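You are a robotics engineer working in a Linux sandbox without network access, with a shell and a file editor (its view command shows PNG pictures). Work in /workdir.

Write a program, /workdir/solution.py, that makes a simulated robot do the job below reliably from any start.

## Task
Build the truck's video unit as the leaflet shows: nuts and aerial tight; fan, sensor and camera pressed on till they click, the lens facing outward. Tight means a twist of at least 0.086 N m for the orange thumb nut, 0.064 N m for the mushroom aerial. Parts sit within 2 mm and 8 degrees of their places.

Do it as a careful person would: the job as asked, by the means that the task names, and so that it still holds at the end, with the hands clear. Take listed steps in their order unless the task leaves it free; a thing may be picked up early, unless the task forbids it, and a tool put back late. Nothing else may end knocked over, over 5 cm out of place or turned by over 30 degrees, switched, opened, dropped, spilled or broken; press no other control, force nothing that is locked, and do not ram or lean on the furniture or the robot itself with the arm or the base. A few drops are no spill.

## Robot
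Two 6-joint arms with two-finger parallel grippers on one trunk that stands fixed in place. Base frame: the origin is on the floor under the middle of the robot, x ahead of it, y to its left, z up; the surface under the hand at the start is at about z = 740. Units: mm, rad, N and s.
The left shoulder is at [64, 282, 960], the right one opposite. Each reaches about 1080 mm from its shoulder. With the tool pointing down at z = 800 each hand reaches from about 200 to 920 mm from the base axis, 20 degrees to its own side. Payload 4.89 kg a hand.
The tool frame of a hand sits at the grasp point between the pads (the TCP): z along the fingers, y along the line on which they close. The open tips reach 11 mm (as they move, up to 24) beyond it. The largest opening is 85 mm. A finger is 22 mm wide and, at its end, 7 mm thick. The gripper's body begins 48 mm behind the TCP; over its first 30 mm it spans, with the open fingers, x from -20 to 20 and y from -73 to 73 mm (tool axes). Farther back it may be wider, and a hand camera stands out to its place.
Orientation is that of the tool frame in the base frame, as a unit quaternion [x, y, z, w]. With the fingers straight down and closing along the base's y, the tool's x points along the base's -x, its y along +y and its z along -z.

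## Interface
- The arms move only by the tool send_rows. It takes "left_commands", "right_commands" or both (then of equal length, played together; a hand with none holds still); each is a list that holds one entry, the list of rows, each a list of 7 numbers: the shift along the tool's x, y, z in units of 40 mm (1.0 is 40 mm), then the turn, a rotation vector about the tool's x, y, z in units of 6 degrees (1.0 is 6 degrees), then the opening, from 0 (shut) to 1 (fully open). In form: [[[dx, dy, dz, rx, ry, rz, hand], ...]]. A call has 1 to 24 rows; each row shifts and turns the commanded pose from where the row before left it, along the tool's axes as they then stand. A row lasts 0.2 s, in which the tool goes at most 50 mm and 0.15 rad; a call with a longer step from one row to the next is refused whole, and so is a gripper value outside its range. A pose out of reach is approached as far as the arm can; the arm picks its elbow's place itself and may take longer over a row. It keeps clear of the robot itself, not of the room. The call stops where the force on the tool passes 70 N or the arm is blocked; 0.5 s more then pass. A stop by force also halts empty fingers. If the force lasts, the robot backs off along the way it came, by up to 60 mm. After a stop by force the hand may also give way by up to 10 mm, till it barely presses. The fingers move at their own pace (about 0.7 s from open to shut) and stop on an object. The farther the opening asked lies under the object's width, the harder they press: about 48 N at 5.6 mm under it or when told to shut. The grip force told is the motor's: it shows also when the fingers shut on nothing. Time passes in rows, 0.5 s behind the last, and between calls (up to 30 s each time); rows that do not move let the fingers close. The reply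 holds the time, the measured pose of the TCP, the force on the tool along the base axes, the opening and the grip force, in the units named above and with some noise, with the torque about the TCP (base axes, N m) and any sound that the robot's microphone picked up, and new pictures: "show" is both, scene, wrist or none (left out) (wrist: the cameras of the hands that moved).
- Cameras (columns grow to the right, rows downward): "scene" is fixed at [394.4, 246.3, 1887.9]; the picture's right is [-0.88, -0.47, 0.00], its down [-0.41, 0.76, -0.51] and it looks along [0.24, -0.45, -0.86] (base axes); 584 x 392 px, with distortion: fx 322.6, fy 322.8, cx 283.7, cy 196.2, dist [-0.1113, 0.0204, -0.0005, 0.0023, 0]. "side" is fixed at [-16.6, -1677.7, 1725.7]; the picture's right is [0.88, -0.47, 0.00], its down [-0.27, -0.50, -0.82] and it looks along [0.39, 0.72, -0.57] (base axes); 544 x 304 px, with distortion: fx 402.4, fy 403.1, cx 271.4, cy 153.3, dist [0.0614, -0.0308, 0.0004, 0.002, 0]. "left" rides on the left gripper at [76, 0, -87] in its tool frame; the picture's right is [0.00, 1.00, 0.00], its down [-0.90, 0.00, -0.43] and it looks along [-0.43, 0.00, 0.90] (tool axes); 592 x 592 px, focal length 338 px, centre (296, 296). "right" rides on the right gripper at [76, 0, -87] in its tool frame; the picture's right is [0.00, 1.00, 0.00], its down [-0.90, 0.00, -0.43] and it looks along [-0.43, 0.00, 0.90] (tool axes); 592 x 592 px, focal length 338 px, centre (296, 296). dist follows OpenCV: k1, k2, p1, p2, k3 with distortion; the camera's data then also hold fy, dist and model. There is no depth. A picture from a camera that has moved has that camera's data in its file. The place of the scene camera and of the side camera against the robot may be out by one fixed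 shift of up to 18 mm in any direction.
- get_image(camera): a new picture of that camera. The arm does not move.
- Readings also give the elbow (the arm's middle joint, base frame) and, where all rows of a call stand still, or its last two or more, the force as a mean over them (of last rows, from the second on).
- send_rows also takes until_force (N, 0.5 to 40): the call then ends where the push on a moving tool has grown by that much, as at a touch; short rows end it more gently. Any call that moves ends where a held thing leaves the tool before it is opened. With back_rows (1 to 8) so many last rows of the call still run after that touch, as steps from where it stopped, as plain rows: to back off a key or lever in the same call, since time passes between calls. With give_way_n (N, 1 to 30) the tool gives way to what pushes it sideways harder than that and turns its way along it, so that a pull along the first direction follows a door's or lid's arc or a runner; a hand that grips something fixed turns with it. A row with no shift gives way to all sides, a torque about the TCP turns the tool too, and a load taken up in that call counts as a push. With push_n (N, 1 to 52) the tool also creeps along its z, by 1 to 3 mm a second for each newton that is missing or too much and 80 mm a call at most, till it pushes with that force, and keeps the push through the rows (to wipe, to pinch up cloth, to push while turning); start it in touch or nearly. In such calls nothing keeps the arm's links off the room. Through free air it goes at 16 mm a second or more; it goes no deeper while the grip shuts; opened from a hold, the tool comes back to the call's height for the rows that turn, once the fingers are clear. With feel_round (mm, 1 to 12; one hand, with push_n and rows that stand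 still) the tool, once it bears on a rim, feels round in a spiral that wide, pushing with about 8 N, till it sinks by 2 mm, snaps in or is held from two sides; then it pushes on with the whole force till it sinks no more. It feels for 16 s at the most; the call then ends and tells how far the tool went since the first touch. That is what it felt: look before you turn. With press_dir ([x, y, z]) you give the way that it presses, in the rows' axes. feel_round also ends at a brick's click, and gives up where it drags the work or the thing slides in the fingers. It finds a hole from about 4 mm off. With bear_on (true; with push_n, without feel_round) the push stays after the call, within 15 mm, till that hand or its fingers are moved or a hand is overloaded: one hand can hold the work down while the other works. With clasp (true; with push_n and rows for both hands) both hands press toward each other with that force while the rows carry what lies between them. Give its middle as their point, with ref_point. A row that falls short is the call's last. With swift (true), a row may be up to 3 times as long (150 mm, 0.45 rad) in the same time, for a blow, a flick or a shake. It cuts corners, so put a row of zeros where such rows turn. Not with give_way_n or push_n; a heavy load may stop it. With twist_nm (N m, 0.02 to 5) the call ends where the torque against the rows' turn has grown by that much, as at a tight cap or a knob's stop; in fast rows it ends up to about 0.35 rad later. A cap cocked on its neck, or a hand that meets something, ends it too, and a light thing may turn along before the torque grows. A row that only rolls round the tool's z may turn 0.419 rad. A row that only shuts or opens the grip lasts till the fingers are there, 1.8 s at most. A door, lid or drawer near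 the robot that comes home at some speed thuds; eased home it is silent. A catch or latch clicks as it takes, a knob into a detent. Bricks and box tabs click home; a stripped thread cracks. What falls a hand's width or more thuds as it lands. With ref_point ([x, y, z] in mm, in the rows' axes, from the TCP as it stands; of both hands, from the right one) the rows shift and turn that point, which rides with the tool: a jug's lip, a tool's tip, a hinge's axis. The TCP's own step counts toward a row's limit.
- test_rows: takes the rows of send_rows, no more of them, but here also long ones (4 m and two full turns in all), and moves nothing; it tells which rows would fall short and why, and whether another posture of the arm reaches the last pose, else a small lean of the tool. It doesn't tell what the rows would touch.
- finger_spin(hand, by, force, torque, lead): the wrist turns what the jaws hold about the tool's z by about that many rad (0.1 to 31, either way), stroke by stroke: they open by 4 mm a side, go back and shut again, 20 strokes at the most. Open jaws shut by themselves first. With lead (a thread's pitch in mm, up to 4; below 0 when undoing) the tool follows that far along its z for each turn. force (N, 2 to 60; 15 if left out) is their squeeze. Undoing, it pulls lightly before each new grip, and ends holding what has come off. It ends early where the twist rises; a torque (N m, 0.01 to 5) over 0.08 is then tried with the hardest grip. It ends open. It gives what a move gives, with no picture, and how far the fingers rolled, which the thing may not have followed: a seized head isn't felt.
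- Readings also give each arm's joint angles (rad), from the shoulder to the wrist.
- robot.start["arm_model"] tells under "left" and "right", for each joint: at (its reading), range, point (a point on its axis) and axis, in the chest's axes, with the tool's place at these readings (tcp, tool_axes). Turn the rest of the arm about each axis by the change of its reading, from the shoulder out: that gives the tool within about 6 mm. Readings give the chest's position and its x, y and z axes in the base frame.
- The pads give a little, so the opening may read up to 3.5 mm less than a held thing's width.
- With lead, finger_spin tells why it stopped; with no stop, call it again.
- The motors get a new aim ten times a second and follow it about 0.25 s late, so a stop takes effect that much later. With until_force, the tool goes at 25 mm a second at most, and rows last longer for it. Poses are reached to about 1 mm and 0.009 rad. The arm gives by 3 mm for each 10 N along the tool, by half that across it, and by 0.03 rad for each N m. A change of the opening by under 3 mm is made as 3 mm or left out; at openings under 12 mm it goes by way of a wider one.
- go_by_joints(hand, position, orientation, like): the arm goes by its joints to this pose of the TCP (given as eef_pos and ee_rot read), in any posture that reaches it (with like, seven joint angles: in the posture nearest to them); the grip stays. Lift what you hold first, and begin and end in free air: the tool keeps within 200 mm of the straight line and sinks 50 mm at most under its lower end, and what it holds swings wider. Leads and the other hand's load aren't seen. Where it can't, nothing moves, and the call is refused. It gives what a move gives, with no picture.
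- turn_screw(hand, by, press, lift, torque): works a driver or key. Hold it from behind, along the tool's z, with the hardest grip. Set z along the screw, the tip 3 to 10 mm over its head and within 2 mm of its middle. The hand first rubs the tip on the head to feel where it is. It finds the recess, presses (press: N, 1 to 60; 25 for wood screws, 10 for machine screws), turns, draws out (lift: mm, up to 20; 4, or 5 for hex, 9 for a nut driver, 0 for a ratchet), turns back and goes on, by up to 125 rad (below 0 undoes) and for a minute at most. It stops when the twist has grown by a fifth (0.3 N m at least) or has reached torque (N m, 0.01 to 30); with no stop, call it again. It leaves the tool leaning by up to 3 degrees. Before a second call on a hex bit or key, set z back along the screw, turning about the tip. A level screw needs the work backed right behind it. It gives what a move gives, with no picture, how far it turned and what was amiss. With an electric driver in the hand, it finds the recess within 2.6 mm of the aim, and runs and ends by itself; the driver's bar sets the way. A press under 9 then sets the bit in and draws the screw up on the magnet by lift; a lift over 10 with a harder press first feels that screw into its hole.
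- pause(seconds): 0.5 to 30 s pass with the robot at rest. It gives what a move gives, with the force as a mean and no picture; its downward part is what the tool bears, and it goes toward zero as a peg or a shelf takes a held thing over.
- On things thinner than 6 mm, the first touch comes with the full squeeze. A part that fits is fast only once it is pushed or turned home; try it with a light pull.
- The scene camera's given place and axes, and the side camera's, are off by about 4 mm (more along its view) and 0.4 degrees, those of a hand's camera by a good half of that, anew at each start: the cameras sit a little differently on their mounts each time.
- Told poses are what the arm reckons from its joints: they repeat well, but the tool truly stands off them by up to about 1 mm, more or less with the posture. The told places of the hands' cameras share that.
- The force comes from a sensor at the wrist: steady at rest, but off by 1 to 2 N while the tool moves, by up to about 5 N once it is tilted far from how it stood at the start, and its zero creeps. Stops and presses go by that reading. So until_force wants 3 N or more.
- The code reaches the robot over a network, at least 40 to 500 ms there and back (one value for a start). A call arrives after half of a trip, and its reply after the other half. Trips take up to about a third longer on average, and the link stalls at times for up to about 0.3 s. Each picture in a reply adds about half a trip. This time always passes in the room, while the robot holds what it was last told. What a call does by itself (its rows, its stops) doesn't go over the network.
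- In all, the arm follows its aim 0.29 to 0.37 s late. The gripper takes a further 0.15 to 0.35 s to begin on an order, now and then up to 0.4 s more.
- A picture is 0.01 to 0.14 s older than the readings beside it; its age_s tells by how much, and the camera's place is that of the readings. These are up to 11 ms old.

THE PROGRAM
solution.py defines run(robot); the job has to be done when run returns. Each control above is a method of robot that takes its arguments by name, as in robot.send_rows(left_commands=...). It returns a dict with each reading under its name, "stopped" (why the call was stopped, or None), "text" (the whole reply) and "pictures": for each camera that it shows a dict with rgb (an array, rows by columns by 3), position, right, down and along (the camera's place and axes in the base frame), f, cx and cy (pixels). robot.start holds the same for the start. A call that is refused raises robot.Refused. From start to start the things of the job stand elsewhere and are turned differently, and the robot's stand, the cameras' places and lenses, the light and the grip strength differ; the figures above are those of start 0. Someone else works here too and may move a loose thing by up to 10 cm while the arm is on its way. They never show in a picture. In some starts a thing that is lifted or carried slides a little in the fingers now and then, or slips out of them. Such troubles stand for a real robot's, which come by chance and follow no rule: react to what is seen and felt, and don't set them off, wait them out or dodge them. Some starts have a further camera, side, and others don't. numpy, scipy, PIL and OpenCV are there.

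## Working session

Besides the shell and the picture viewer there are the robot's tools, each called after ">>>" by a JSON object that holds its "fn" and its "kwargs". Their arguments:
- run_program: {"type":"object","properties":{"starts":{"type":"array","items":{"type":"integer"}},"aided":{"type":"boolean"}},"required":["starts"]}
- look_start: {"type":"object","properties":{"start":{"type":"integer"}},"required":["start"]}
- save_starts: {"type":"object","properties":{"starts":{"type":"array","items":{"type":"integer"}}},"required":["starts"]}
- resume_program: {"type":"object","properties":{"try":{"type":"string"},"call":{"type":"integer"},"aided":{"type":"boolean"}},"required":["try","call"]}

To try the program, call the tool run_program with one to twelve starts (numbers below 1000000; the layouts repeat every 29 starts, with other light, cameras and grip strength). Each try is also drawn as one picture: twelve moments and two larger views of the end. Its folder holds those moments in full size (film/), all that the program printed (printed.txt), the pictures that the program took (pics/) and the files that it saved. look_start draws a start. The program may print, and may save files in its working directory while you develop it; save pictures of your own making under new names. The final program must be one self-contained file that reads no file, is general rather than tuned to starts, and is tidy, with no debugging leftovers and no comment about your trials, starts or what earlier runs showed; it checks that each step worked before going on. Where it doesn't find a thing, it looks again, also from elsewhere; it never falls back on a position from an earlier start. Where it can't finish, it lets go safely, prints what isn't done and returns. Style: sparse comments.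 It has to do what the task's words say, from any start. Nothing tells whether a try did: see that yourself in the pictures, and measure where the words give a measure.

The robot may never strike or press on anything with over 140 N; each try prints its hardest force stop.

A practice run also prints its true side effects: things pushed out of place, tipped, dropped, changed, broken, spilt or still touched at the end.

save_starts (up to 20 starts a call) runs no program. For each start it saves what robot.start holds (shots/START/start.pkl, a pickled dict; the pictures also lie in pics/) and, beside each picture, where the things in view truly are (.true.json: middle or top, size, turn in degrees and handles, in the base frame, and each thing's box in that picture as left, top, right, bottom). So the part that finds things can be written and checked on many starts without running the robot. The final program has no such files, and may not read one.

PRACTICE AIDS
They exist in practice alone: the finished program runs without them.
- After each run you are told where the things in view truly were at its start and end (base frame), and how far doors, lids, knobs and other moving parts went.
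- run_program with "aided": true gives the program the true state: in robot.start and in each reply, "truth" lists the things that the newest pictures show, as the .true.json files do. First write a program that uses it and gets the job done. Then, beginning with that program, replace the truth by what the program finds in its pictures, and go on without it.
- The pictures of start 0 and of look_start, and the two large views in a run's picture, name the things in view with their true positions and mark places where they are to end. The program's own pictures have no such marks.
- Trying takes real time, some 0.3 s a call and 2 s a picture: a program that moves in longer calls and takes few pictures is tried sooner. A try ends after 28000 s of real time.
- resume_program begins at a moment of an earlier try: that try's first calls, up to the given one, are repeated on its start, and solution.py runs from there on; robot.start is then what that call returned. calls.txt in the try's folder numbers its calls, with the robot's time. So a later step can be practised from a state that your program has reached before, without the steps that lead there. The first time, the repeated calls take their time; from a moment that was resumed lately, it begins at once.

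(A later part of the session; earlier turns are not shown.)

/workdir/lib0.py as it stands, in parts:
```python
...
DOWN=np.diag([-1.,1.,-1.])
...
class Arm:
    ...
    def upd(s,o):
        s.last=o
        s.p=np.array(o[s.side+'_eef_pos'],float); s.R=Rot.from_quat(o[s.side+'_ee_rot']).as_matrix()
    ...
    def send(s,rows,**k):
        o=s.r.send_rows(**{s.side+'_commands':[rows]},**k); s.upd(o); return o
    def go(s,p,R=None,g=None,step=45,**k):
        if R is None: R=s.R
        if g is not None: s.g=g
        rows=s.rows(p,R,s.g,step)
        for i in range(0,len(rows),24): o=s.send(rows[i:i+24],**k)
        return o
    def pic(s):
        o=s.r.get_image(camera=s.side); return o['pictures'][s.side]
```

View /workdir/v/a.png

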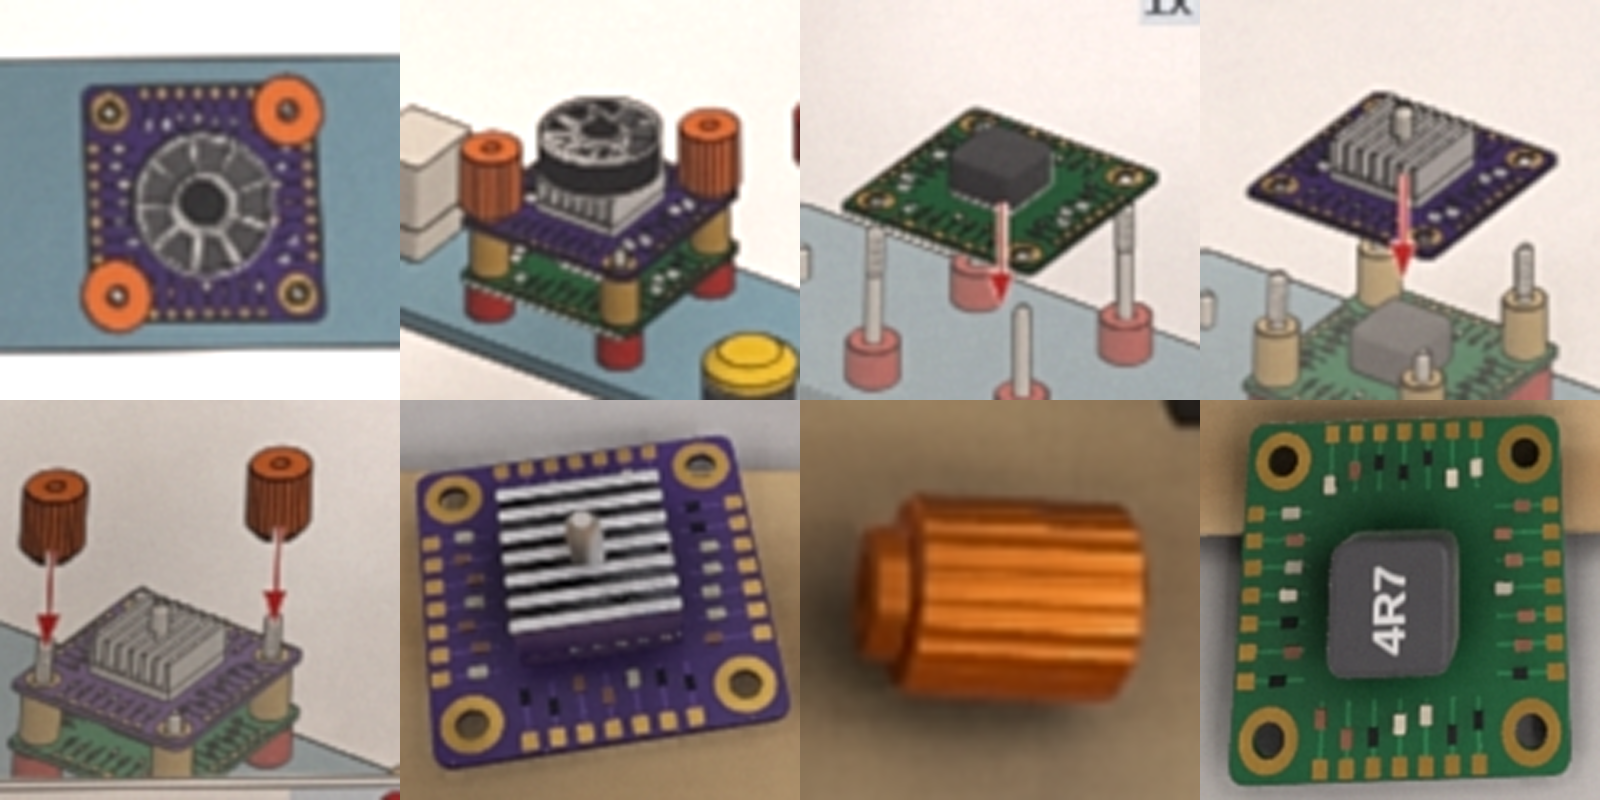

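```bash
cd /workdir; cat lib0.py > solution.py; cat >> solution.py <<'E'
import time
def run(robot):
    np.set_printoptions(precision=2,suppress=True)
    L=Arm(robot,'left');R=Arm(robot,'right')
    t0=time.time()
    L.go([480,420,1050],DOWN)
    def st(tag,o): print(tag,R.p,np.degrees(Rot.from_matrix(R.R@DOWN.T).as_rotvec()),o['right_contact_force'],o['right_opening'],o['stopped'],o['t'],round(time.time()-t0,1))
    o=R.go([700,-100,830],DOWN); st('go',o)
    for i in range(3):
        o=R.send([[0,0,0,0,0,0,1]]); st('zero',o)
    o=robot.pause(seconds=2); R.upd(o); st('pause',o)
    for d in [0.2,0.2,0.2,0.5,-0.2,-0.2,-0.2,-0.5,1,-1]:
        o=R.send([[d/40,0,0,0,0,0,1]]); st('x%+.1f'%d,o)
    for d in [0.2,0.2,0.2,-0.2,-0.2,-0.2]:
        o=R.send([[0,d/40,0,0,0,0,1]]); st('y%+.1f'%d,o)
    for i in range(4):
        o=R.go([720,-120,810],DOWN); st('go2',o)
    for g in [0,0.15,0.3,0.62,1]:
        o=R.go([720,-120,790],DOWN,g=g); o=R.send([[0,0,0,0,0,0,g]]); st('g',o)
        o=R.go([720,-120,745],DOWN,step=2,until_force=4); st('touch',o)
        o=robot.pause(seconds=0.5); R.upd(o); st('pause',o)
        o=R.send([[0,0,0,0,0,0,g]]); st('zero',o)
        o=R.send([[0,0,-0.5/40,0,0,0,g]]); st('up.5',o)
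        o=R.send([[0,0,-0.5/40,0,0,0,g]]); st('up.5',o)
        o=R.send([[0,0,-0.5/40,0,0,0,g]]); st('up.5',o)
        o=R.go([720,-120,790],DOWN)
        R.pic()
    print(o['text'])
    print(robot.test_rows(right_commands=[[[-8,0,0,0,0,0,1]]]))
    print([m for m in dir(robot) if not m.startswith('_')])
E
```

```text
(no output)
```

>>> {"fn": "run_program", "kwargs": {"starts": [0], "aided": true}}

```text
start 0: the program ran to its end; ended at 95 s after 77 calls; force stops 0; side effects: none; picture: runs/005_start0/film.png
truly, at the start (base frame, mm): red grommet middle [583.0, 67.0, 745.0], turned -33.0 degrees; brass standoff middle [617.0, -99.0, 753.0], turned 111.0 degrees; red grommet middle [850.0, 45.0, 745.0], turned -93.0 degrees; brass standoff middle [739.0, 161.0, 753.0], turned -113.0 degrees; red grommet middle [735.0, 232.0, 751.0], turned -102.0 degrees; brass standoff middle [582.0, -37.0, 747.0], turned 39.0 degrees; red grommet middle [683.0, 255.0, 751.0], turned -117.0 degrees; brass standoff middle [756.0, -184.0, 753.0], turned -20.0 degrees; green power board middle [594.0, 195.0, 751.0], turned 1.0 degrees; purple transmitter board middle [803.0, -112.0, 756.0], turned -171.0 degrees; orange thumb nut middle [835.0, 184.0, 750.0], turned 26.0 degrees; orange thumb nut middle [788.0, -170.0, 754.0], turned -3.0 degrees; round fan middle [684.0, 166.0, 751.0], turned 177.0 degrees; white camera middle [723.0, 280.0, 760.0], turned 127.0 degrees; yellow position sensor middle [836.0, 90.0, 750.0], turned 49.0 degrees; mushroom aerial middle [876.0, -19.0, 749.0], turned -171.0 degrees
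truly, at the end (base frame, mm): red grommet middle [583.0, 67.0, 745.0], turned -33.0 degrees; brass standoff middle [617.0, -99.0, 753.0], turned 111.0 degrees; brass standoff middle [739.0, 161.0, 753.0], turned -113.0 degrees; red grommet middle [735.0, 232.0, 751.0], turned -102.0 degrees; red grommet middle [683.0, 255.0, 751.0], turned -117.0 degrees; green power board middle [594.0, 195.0, 751.0], turned 1.0 degrees; purple transmitter board middle [803.0, -112.0, 756.0], turned -171.0 degrees; orange thumb nut middle [835.0, 183.0, 750.0], turned 20.0 degrees; orange thumb nut middle [788.0, -170.0, 754.0], turned -3.0 degrees; round fan middle [684.0, 166.0, 751.0], turned 177.0 degrees; white camera middle [723.0, 280.0, 760.0], turned 127.0 degrees; yellow position sensor middle [836.0, 90.0, 750.0], turned 50.0 degrees; mushroom aerial middle [876.0, -19.0, 749.0], turned -171.0 degrees; roof mount middle [715.0, 55.0, 768.0], turned -90.0 degrees; video kit board middle [715.0, 55.0, 747.0], turned -90.0 degrees; folded club t-shirt middle [651.0, -328.0, 771.0], turned -89.0 degrees
 joint 3 at its end (1 is at the shoulder); short by 105.0 mm and 0.0 rad; no clear posture reaches the last pose from here)', 'truth': [{'name': 'red grommet', 'centre': [583.0, 67.0, 745.0], 'size': [12.0, 11.0, 10.0], 'yaw': -33.0, 'tilt': 0, 'foot_top_z': [740.0, 750.0]}, {'name': 'brass standoff', 'centre': [617.0, -99.0, 753.0], 'size': [10.0, 10.0, 14.0], 'yaw': 111.0, 'tilt': 0, 'foot_top_z': [746.0, 760.0]}, {'name': 'brass standoff', 'centre': [739.0, 161.0, 753.0], 'size': [10.0, 10.0, 14.0], 'yaw': -113.0, 'tilt': 0, 'foot_top_z': [746.0, 760.0]}, {'name': 'red grommet', 'centre': [735.0, 232.0, 751.0], 'size': [12.0, 11.0, 10.0], 'yaw': -102.0, 'tilt': 0, 'foot_top_z':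 [746.0, 756.0]}, {'name': 'red grommet', 'centre': [683.0, 255.0, 751.0], 'size': [12.0, 11.0, 10.0], 'yaw': -117.0, 'tilt': 0, 'foot_top_z': [746.0, 756.0]}, {'name': 'green power board', 'centre': [594.0, 195.0, 751.0], 'size': [52.0, 52.0, 13.0], 'yaw': 1.0, 'tilt': 10, 'foot_top_z': [740.0, 762.0]}, {'name': 'purple transmitter board', 'centre': [803.0, -112.0, 756.0], 'size': [52.0, 52.0, 20.0], 'yaw': -171.0, 'tilt': 0, 'foot_top_z': [746.0, 766.0]}, {'name': 'orange thumb nut', 'centre': [835.0, 183.0, 750.0], 'size': [16.0, 16.0, 20.0], 'yaw': 20.0, 'tilt': 57, 'foot_top_z': [737.0, 764.0]}, {'name': 'orange thumb nut', 'centre': [788.0, -170.0, 754.0], 'size': [16.0, 16.0, 20.0], 'yaw': -3.0, 'tilt': 90, 'foot_top_z': [744.0, 764.0]}, {'name': 'round fan', 'centre': [684.0, 166.0, 751.0], 'size': [32.0, 32.0, 11.0], 'yaw': 177.0, 'tilt': 0, 'foot_top_z': [746.0, 757.0]}, {'name': 'white camera', 'centre': [723.0, 280.0, 760.0], 'size': [30.0, 24.0, 28.0], 'yaw': 127.0, 'tilt': 0, 'foot_top_z': [746.0, 774.0]}, {'name': 'yellow position sensor', 'centre': [836.0, 90.0, 750.0], 'size': [24.0, 24.0, 14.0], 'yaw': 50.0, 'tilt': 19, 'foot_top_z': [738.0, 763.0]}, {'name': 'mushroom aerial', 'centre': [876.0, -19.0, 749.0], 'size': [22.0, 22.0, 67.0], 'yaw': -171.0, 'tilt': 86, 'foot_top_z': [733.0, 765.0]}, {'name': 'roof mount', 'centre': [715.0, 55.0, 768.0], 'size': [156.0, 64.0, 45.0], 'yaw': -90.0, 'tilt': 0, 'foot_top_z': [746.0, 791.0]}, {'name': 'video kit board', 'centre': [715.0, 55.0, 747.0], 'size': [500.0, 224.0, 14.0], 'yaw': -90.0, 'tilt': 0, 'foot_top_z': [740.0, 754.0]}, {'name': 'folded club t-shirt', 'centre': [651.0, -328.0, 771.0], 'size': [215.0, 244.0, 21.0], 'yaw': -89.0, 'tilt': 0, 'foot_top_z': [761.0, 781.0]}], 'pictures': {}}
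['Refused', 'start']
```

```bash
cd /workdir; cat $(ls -d runs/* | tail -1)/printed.txt
```

```text
go [ 700.3 -100.4  829.9] [0.   0.11 0.  ] [-1.2, 0.3, 0.1] 85.1 None 3.9 2.6
zero [ 700.2 -100.6  829.8] [0.11 0.   0.  ] [-1.1, 0.3, -0.2] 85.1 None 4.9 3.3
zero [ 700.2 -100.6  829.8] [0. 0. 0.] [-1.2, -0.1, 0.3] 85.1 None 5.9 4.0
zero [ 700.2 -100.6  829.8] [0. 0. 0.] [-1.4, 0.0, 0.1] 85.1 None 7.0 5.0
pause [ 700.2 -100.6  829.8] [0. 0. 0.] [-1.3, 0.0, -0.1] 85.1 None 9.6 6.6
x+0.2 [ 700.2 -100.6  829.8] [0. 0. 0.] [-1.1, 0.0, 0.0] 85.1 None 10.6 7.4
x+0.2 [ 699.9 -100.   829.8] [0. 0. 0.] [-1.2, -0.3, -0.1] 85.1 None 11.7 8.1
x+0.2 [ 700.  -100.1  829.8] [0. 0. 0.] [-1.2, -0.4, 0.2] 85.1 None 12.7 9.1
x+0.5 [ 699.  -100.4  829.8] [ 0.11  0.   -0.11] [-0.8, -0.6, -0.4] 85.1 None 13.8 9.9
x-0.2 [ 699.  -100.4  829.8] [0. 0. 0.] [-0.6, 0.1, -0.4] 85.1 None 14.8 10.6
x-0.2 [699.8 -99.9 829.9] [0. 0. 0.] [-0.2, -0.3, -0.3] 85.1 None 15.8 11.3
x-0.2 [699.9 -99.9 829.8] [0. 0. 0.] [-0.4, -0.5, 0.0] 85.1 None 16.9 12.0
x-0.5 [699.9 -99.9 829.8] [0. 0. 0.] [-0.4, -0.7, 0.3] 85.1 None 17.9 13.0
x+1.0 [ 699.2 -100.5  829.9] [0.11 0.   0.  ] [-0.4, -0.5, -0.3] 85.1 None 18.9 13.7
x-1.0 [ 699.8 -100.   829.7] [0. 0. 0.] [-0.1, -0.6, -0.3] 85.1 None 20.0 14.4
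y+0.2 [ 699.8 -100.   829.7] [0. 0. 0.] [-0.1, -0.2, -0.1] 85.1 None 21.0 15.1
y+0.2 [ 699.8 -100.   829.7] [0. 0. 0.] [-0.3, -0.8, 0.0] 85.1 None 22.1 15.9
y+0.2 [ 699.8 -100.   829.7] [0. 0. 0.] [-0.4, -0.8, 0.0] 85.1 None 23.1 16.8
y-0.2 [ 699.8 -100.   829.7] [0. 0. 0.] [-0.5, -0.4, -0.2] 85.1 None 24.1 17.5
y-0.2 [ 699.8 -100.   829.7] [0. 0. 0.] [-0.6, -0.5, -0.3] 85.1 None 25.2 18.2
y-0.2 [ 699.8 -100.   829.7] [0. 0. 0.] [-0.5, -0.3, -0.1] 85.1 None 26.2 19.0
go2 [ 720.7 -120.1  810. ] [0.11 0.11 0.  ] [-0.2, 0.2, -0.1] 85.1 None 27.2 19.8
go2 [ 719.3 -119.7  809.9] [0. 0. 0.] [0.0, -0.1, -0.2] 85.1 None 28.3 20.8
go2 [ 720.7 -120.3  810. ] [ 0.11  0.   -0.11] [-0.2, 0.3, 0.0] 85.1 None 29.3 21.6
go2 [ 719.6 -119.7  810.1] [ 0.11  0.   -0.11] [0.1, 0.4, -0.1] 85.1 None 30.4 22.4
g [ 719.8 -120.2  790.2] [-0.34 -0.23  0.  ] [-0.6, 0.1, 0.8] 0.0 None 33.2 24.7
touch [ 719.9 -120.3  769.8] [-0.34 -0.11  0.  ] [0.0, -0.6, 1.2] 0.0 stopped in row 13 (right hand): the force on the tool changed by as much as was asked; the commanded pose now lies on the row's line, as far along as the tool got 36.4 35.4
pause [ 719.9 -120.3  769.9] [-0.34 -0.23  0.  ] [0.0, 0.0, 0.7] 0.0 None 37.7 51.0
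zero [ 719.9 -120.3  769.9] [-0.34 -0.23  0.  ] [-0.2, -0.6, 0.9] 0.0 None 38.7 63.1
up.5 [ 719.9 -120.3  769.9] [-0.34 -0.23  0.  ] [-0.4, -0.6, 0.5] 0.0 None 39.8 74.8
up.5 [ 719.8 -120.5  771. ] [-0.34 -0.23  0.  ] [-0.3, -0.5, 0.3] 0.0 None 40.8 81.1
up.5 [ 719.8 -120.5  771. ] [-0.34 -0.23  0.  ] [-0.1, -0.4, 0.2] 0.0 None 41.9 81.9
g [ 719.9 -119.8  790.5] [0.11 0.11 0.  ] [0.5, -0.7, -0.2] 12.9 None 45.9 85.4
touch [ 720.  -119.8  770.3] [0.11 0.11 0.  ] [-0.2, 0.2, 0.8] 12.9 stopped in row 12 (right hand): the force on the tool changed by as much as was asked; the commanded pose now lies on the row's line, as far along as the tool got 49.0 94.4
pause [ 720.  -119.8  770.3] [0.11 0.11 0.  ] [-0.1, 0.2, 0.6] 12.9 None 50.2 106.9
zero [ 720.  -119.8  770.3] [0.11 0.11 0.  ] [-0.1, 0.3, 0.2] 12.9 None 51.2 118.1
up.5 [ 720.  -119.8  770.3] [0.11 0.11 0.  ] [0.0, 0.1, 0.0] 12.9 None 52.3 129.0
up.5 [ 720.  -119.8  771.3] [0.11 0.11 0.  ] [-0.2, -0.1, 0.7] 12.9 None 53.3 133.7
up.5 [ 720.  -119.8  771.3] [0.11 0.11 0.  ] [0.1, 0.1, 0.5] 12.9 None 54.3 134.3
g [ 719.6 -120.   790.2] [0.11 0.11 0.  ] [0.0, 0.5, -0.3] 26.1 None 58.5 137.6
touch [ 719.9 -119.9  769.7] [0.   0.11 0.  ] [-0.2, -0.2, 1.0] 26.1 stopped in row 13 (right hand): the force on the tool changed by as much as was asked; the commanded pose now lies on the row's line, as far along as the tool got 61.8 146.9
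pause [ 719.9 -119.9  769.8] [0.11 0.11 0.  ] [0.1, 0.3, 0.4] 26.1 None 63.0 160.4
zero [ 719.9 -119.9  769.8] [0.11 0.11 0.  ] [-0.3, -0.1, 0.6] 26.1 None 64.0 172.1
up.5 [ 719.9 -119.9  769.8] [0.11 0.11 0.  ] [-0.3, 0.0, 0.3] 26.1 None 65.0 183.9
up.5 [ 719.9 -119.9  770.8] [0.11 0.11 0.  ] [-0.2, 0.0, -0.1] 26.1 None 66.1 190.8
up.5 [ 719.9 -119.9  770.8] [0.11 0.11 0.  ] [-0.5, -0.4, 0.0] 26.1 None 67.1 191.5
g [ 720.8 -119.7  789.9] [0.11 0.11 0.  ] [-0.5, 0.0, -0.5] 52.8 None 71.1 194.6
touch [ 721.  -119.8  766.5] [0.   0.11 0.  ] [0.0, -0.1, 0.9] 52.8 stopped in row 14 (right hand): the force on the tool changed by as much as was asked; the commanded pose now lies on the row's line, as far along as the tool got 74.6 202.6
pause [ 721.  -119.8  766.6] [0.11 0.11 0.  ] [-0.8, -0.4, 0.7] 52.8 None 75.8 215.0
zero [ 721.  -119.8  766.6] [0.11 0.11 0.  ] [-0.8, -0.1, 0.2] 52.8 None 76.8 227.3
up.5 [ 721.  -119.8  766.6] [0.11 0.11 0.  ] [-0.3, 0.0, 0.2] 52.8 None 77.9 239.4
up.5 [ 720.8 -119.6  767.4] [0.11 0.11 0.  ] [-0.5, 0.1, 0.2] 52.8 None 78.9 245.2
up.5 [ 720.8 -119.6  767.4] [0.11 0.11 0.  ] [-0.8, 0.1, 0.1] 52.8 None 79.9 246.0
g [ 719.8 -120.2  790.6] [0.11 0.11 0.  ] [0.2, 0.5, -0.1] 84.8 None 83.9 249.5
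touch [ 720.  -120.3  756.8] [0.   0.11 0.  ] [-0.3, -0.1, 0.9] 85.1 stopped in row 20 (right hand): the force on the tool changed by as much as was asked; the commanded pose now lies on the row's line, as far along as the tool got 88.5 260.1
pause [ 720.  -120.3  756.8] [0.   0.11 0.  ] [-0.5, 0.0, 0.3] 84.8 None 89.6 273.9
zero [ 720.  -120.3  756.8] [0.   0.11 0.  ] [-0.4, -0.2, 0.6] 84.8 None 90.7 285.5
up.5 [ 720.  -120.3  756.8] [0.   0.11 0.  ] [-0.4, -0.1, 0.7] 84.8 None 91.7 297.2
up.5 [ 720.  -120.3  757.9] [0.11 0.11 0.  ] [-0.2, -0.4, 0.4] 84.8 None 92.7 303.5
up.5 [ 720.  -120.3  757.9] [0.11 0.11 0.  ] [-0.1, -0.4, 0.0] 84.8 None 93.8 304.2
t: 94.8
left_eef_pos: [479.6, 419.9, 1050.0]
left_ee_rot: [0.0, 1.0, 0.0, 0.0]
left_contact_force: [0.1, -0.6, 0.3]
left_ft_torque: [0.08, 0.0, -0.02]
left_opening: 85.1
left_finger_force: 0.1
left_joint angles: [-0.325, -0.201, 0.0, 1.99, 1.789, 1.571, -0.325]
left_elbow: [-17.9, 386.0, 1376.0]
right_eef_pos: [719.5, -119.4, 790.7]
right_ee_rot: [0.0, 1.0, 0.001, 0.0]
right_contact_force: [-0.5, -0.4, -0.8]
right_ft_torque: [0.04, -0.07, -0.03]
right_opening: 84.8
right_finger_force: 0.0
right_joint angles: [0.241, 0.771, 0.0, 1.433, 2.204, 1.569, 0.241]
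right_elbow: [345.9, -342.0, 1265.2]
right joints allow a turn about the tool's z of: [2.793, -3.142]
chest position: [0.1, -0.1, 960.1]
chest axes: [[1.0, 0.0, 0.0001], [0.0, 1.0, 0.0], [-0.0001, 0.0, 1.0]]
{'stopped': None, 'text': 'right hand would fall short: row 1 (row 1: joint 3 at its end (1 is at the shoulder); short by 105.0 mm and 0.0 rad; no clear posture reaches the last pose from here)', 'right hand would fall short': 'row 1 (row 1: joint 3 at its end (1 is at the shoulder); short by 105.0 mm and 0.0 rad; no clear posture reaches the last pose from here)', 'truth': [{'name': 'red grommet', 'centre': [583.0, 67.0, 745.0], 'size': [12.0, 11.0, 10.0], 'yaw': -33.0, 'tilt': 0, 'foot_top_z': [740.0, 750.0]}, {'name': 'brass standoff', 'centre': [617.0, -99.0, 753.0], 'size': [10.0, 10.0, 14.0], 'yaw': 111.0, 'tilt': 0, 'foot_top_z': [746.0, 760.0]}, {'name': 'brass standoff', 'centre': [739.0, 161.0, 753.0], 'size': [10.0, 10.0, 14.0], 'yaw': -113.0, 'tilt': 0, 'foot_top_z': [746.0, 760.0]}, {'name': 'red grommet', 'centre': [735.0, 232.0, 751.0], 'size': [12.0, 11.0, 10.0], 'yaw': -102.0, 'tilt': 0, 'foot_top_z': [746.0, 756.0]}, {'name': 'red grommet', 'centre': [683.0, 255.0, 751.0], 'size': [12.0, 11.0, 10.0], 'yaw': -117.0, 'tilt': 0, 'foot_top_z': [746.0, 756.0]}, {'name': 'green power board', 'centre': [594.0, 195.0, 751.0], 'size': [52.0, 52.0, 13.0], 'yaw': 1.0, 'tilt': 10, 'foot_top_z': [740.0, 762.0]}, {'name': 'purple transmitter board', 'centre': [803.0, -112.0, 756.0], 'size': [52.0, 52.0, 20.0], 'yaw': -171.0, 'tilt': 0, 'foot_top_z': [746.0, 766.0]}, {'name': 'orange thumb nut', 'centre': [835.0, 183.0, 750.0], 'size': [16.0, 16.0, 20.0], 'yaw': 20.0, 'tilt': 57, 'foot_top_z': [737.0, 764.0]}, {'name': 'orange thumb nut', 'centre': [788.0, -170.0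, 754.0], 'size': [16.0, 16.0, 20.0], 'yaw': -3.0, 'tilt': 90, 'foot_top_z': [744.0, 764.0]}, {'name': 'round fan', 'centre': [684.0, 166.0, 751.0], 'size': [32.0, 32.0, 11.0], 'yaw': 177.0, 'tilt': 0, 'foot_top_z': [746.0, 757.0]}, {'name': 'white camera', 'centre': [723.0, 280.0, 760.0], 'size': [30.0, 24.0, 28.0], 'yaw': 127.0, 'tilt': 0, 'foot_top_z': [746.0, 774.0]}, {'name': 'yellow position sensor', 'centre': [836.0, 90.0, 750.0], 'size': [24.0, 24.0, 14.0], 'yaw': 50.0, 'tilt': 19, 'foot_top_z': [738.0, 763.0]}, {'name': 'mushroom aerial', 'centre': [876.0, -19.0, 749.0], 'size': [22.0, 22.0, 67.0], 'yaw': -171.0, 'tilt': 86, 'foot_top_z': [733.0, 765.0]}, {'name': 'roof mount', 'centre': [715.0, 55.0, 768.0], 'size': [156.0, 64.0, 45.0], 'yaw': -90.0, 'tilt': 0, 'foot_top_z': [746.0, 791.0]}, {'name': 'video kit board', 'centre': [715.0, 55.0, 747.0], 'size': [500.0, 224.0, 14.0], 'yaw': -90.0, 'tilt': 0, 'foot_top_z': [740.0, 754.0]}, {'name': 'folded club t-shirt', 'centre': [651.0, -328.0, 771.0], 'size': [215.0, 244.0, 21.0], 'yaw': -89.0, 'tilt': 0, 'foot_top_z': [761.0, 781.0]}], 'pictures': {}}
['Refused', 'start']
```

```bash
cd /workdir; cat lib0.py > solution.py; cat >> solution.py <<'E'
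import time
def run(robot):
    np.set_printoptions(precision=2,suppress=True)
    L=Arm(robot,'left');R=Arm(robot,'right')
    t0=time.time(); print('T0',t0)
    L.go([480,420,1050],DOWN)
    def st(tag,o): print(tag,R.p,o['right_joint angles'],o['right_contact_force'],o['right_opening'],o['right_finger_force'],o['stopped'],o['t'],round(time.time()-t0,1))
    T=robot.start['truth']
    o=R.go([660,-120,850],DOWN); st('go',o)
    k=int(robot.start['left_eef_pos'][0]*10)%3
    rng=np.random.default_rng(k)
    c=np.zeros(3); log=[]
    seq=[]
    if k==0 or True:
        seq+=[np.array([-0.447,0.894,0])*0.15]*12+[np.array([-0.447,0.894,0])*-0.15]*12
    for i in range(20):
        n=rng.uniform(-1,1,3)*[3,3,3]; seq.append(n)
    for i,d in enumerate(seq):
        if i>=24: d=d-c
        c=c+d
        o=R.send([[-d[0]/40,d[1]/40,-d[2]/40,0,0,0,1]]); print('c',c,end=' '); st('',o)
    g=[t for t in T if t['name']=='red grommet' and t['tilt']==0]; g=min(g,key=lambda t:t['centre'][1])
    x,y,z=g['centre']; zb=g['foot_top_z'][0]
    o=R.go([x,y,830],DOWN,g=0.28); st('over',o)
    o=R.go([x,y,zb+26],DOWN); st('down',o)
    o=R.go([x,y,zb+26],DOWN,g=0.0); st('grip',o)
    R.pic()
    o=R.go([x,y,zb+80],DOWN); st('lift',o)
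    R.pic()
    o=robot.pause(seconds=2); st('pause',o)
    o=R.go([x,y,zb+26],DOWN); st('down',o)
    o=R.go([x,y,zb+26],DOWN,g=0.28); st('open',o)
    o=R.go([x,y,zb+80],DOWN); st('lift',o)
    o=robot.pause(seconds=2); st('pause',o)
E
```

```text
(no output)
```

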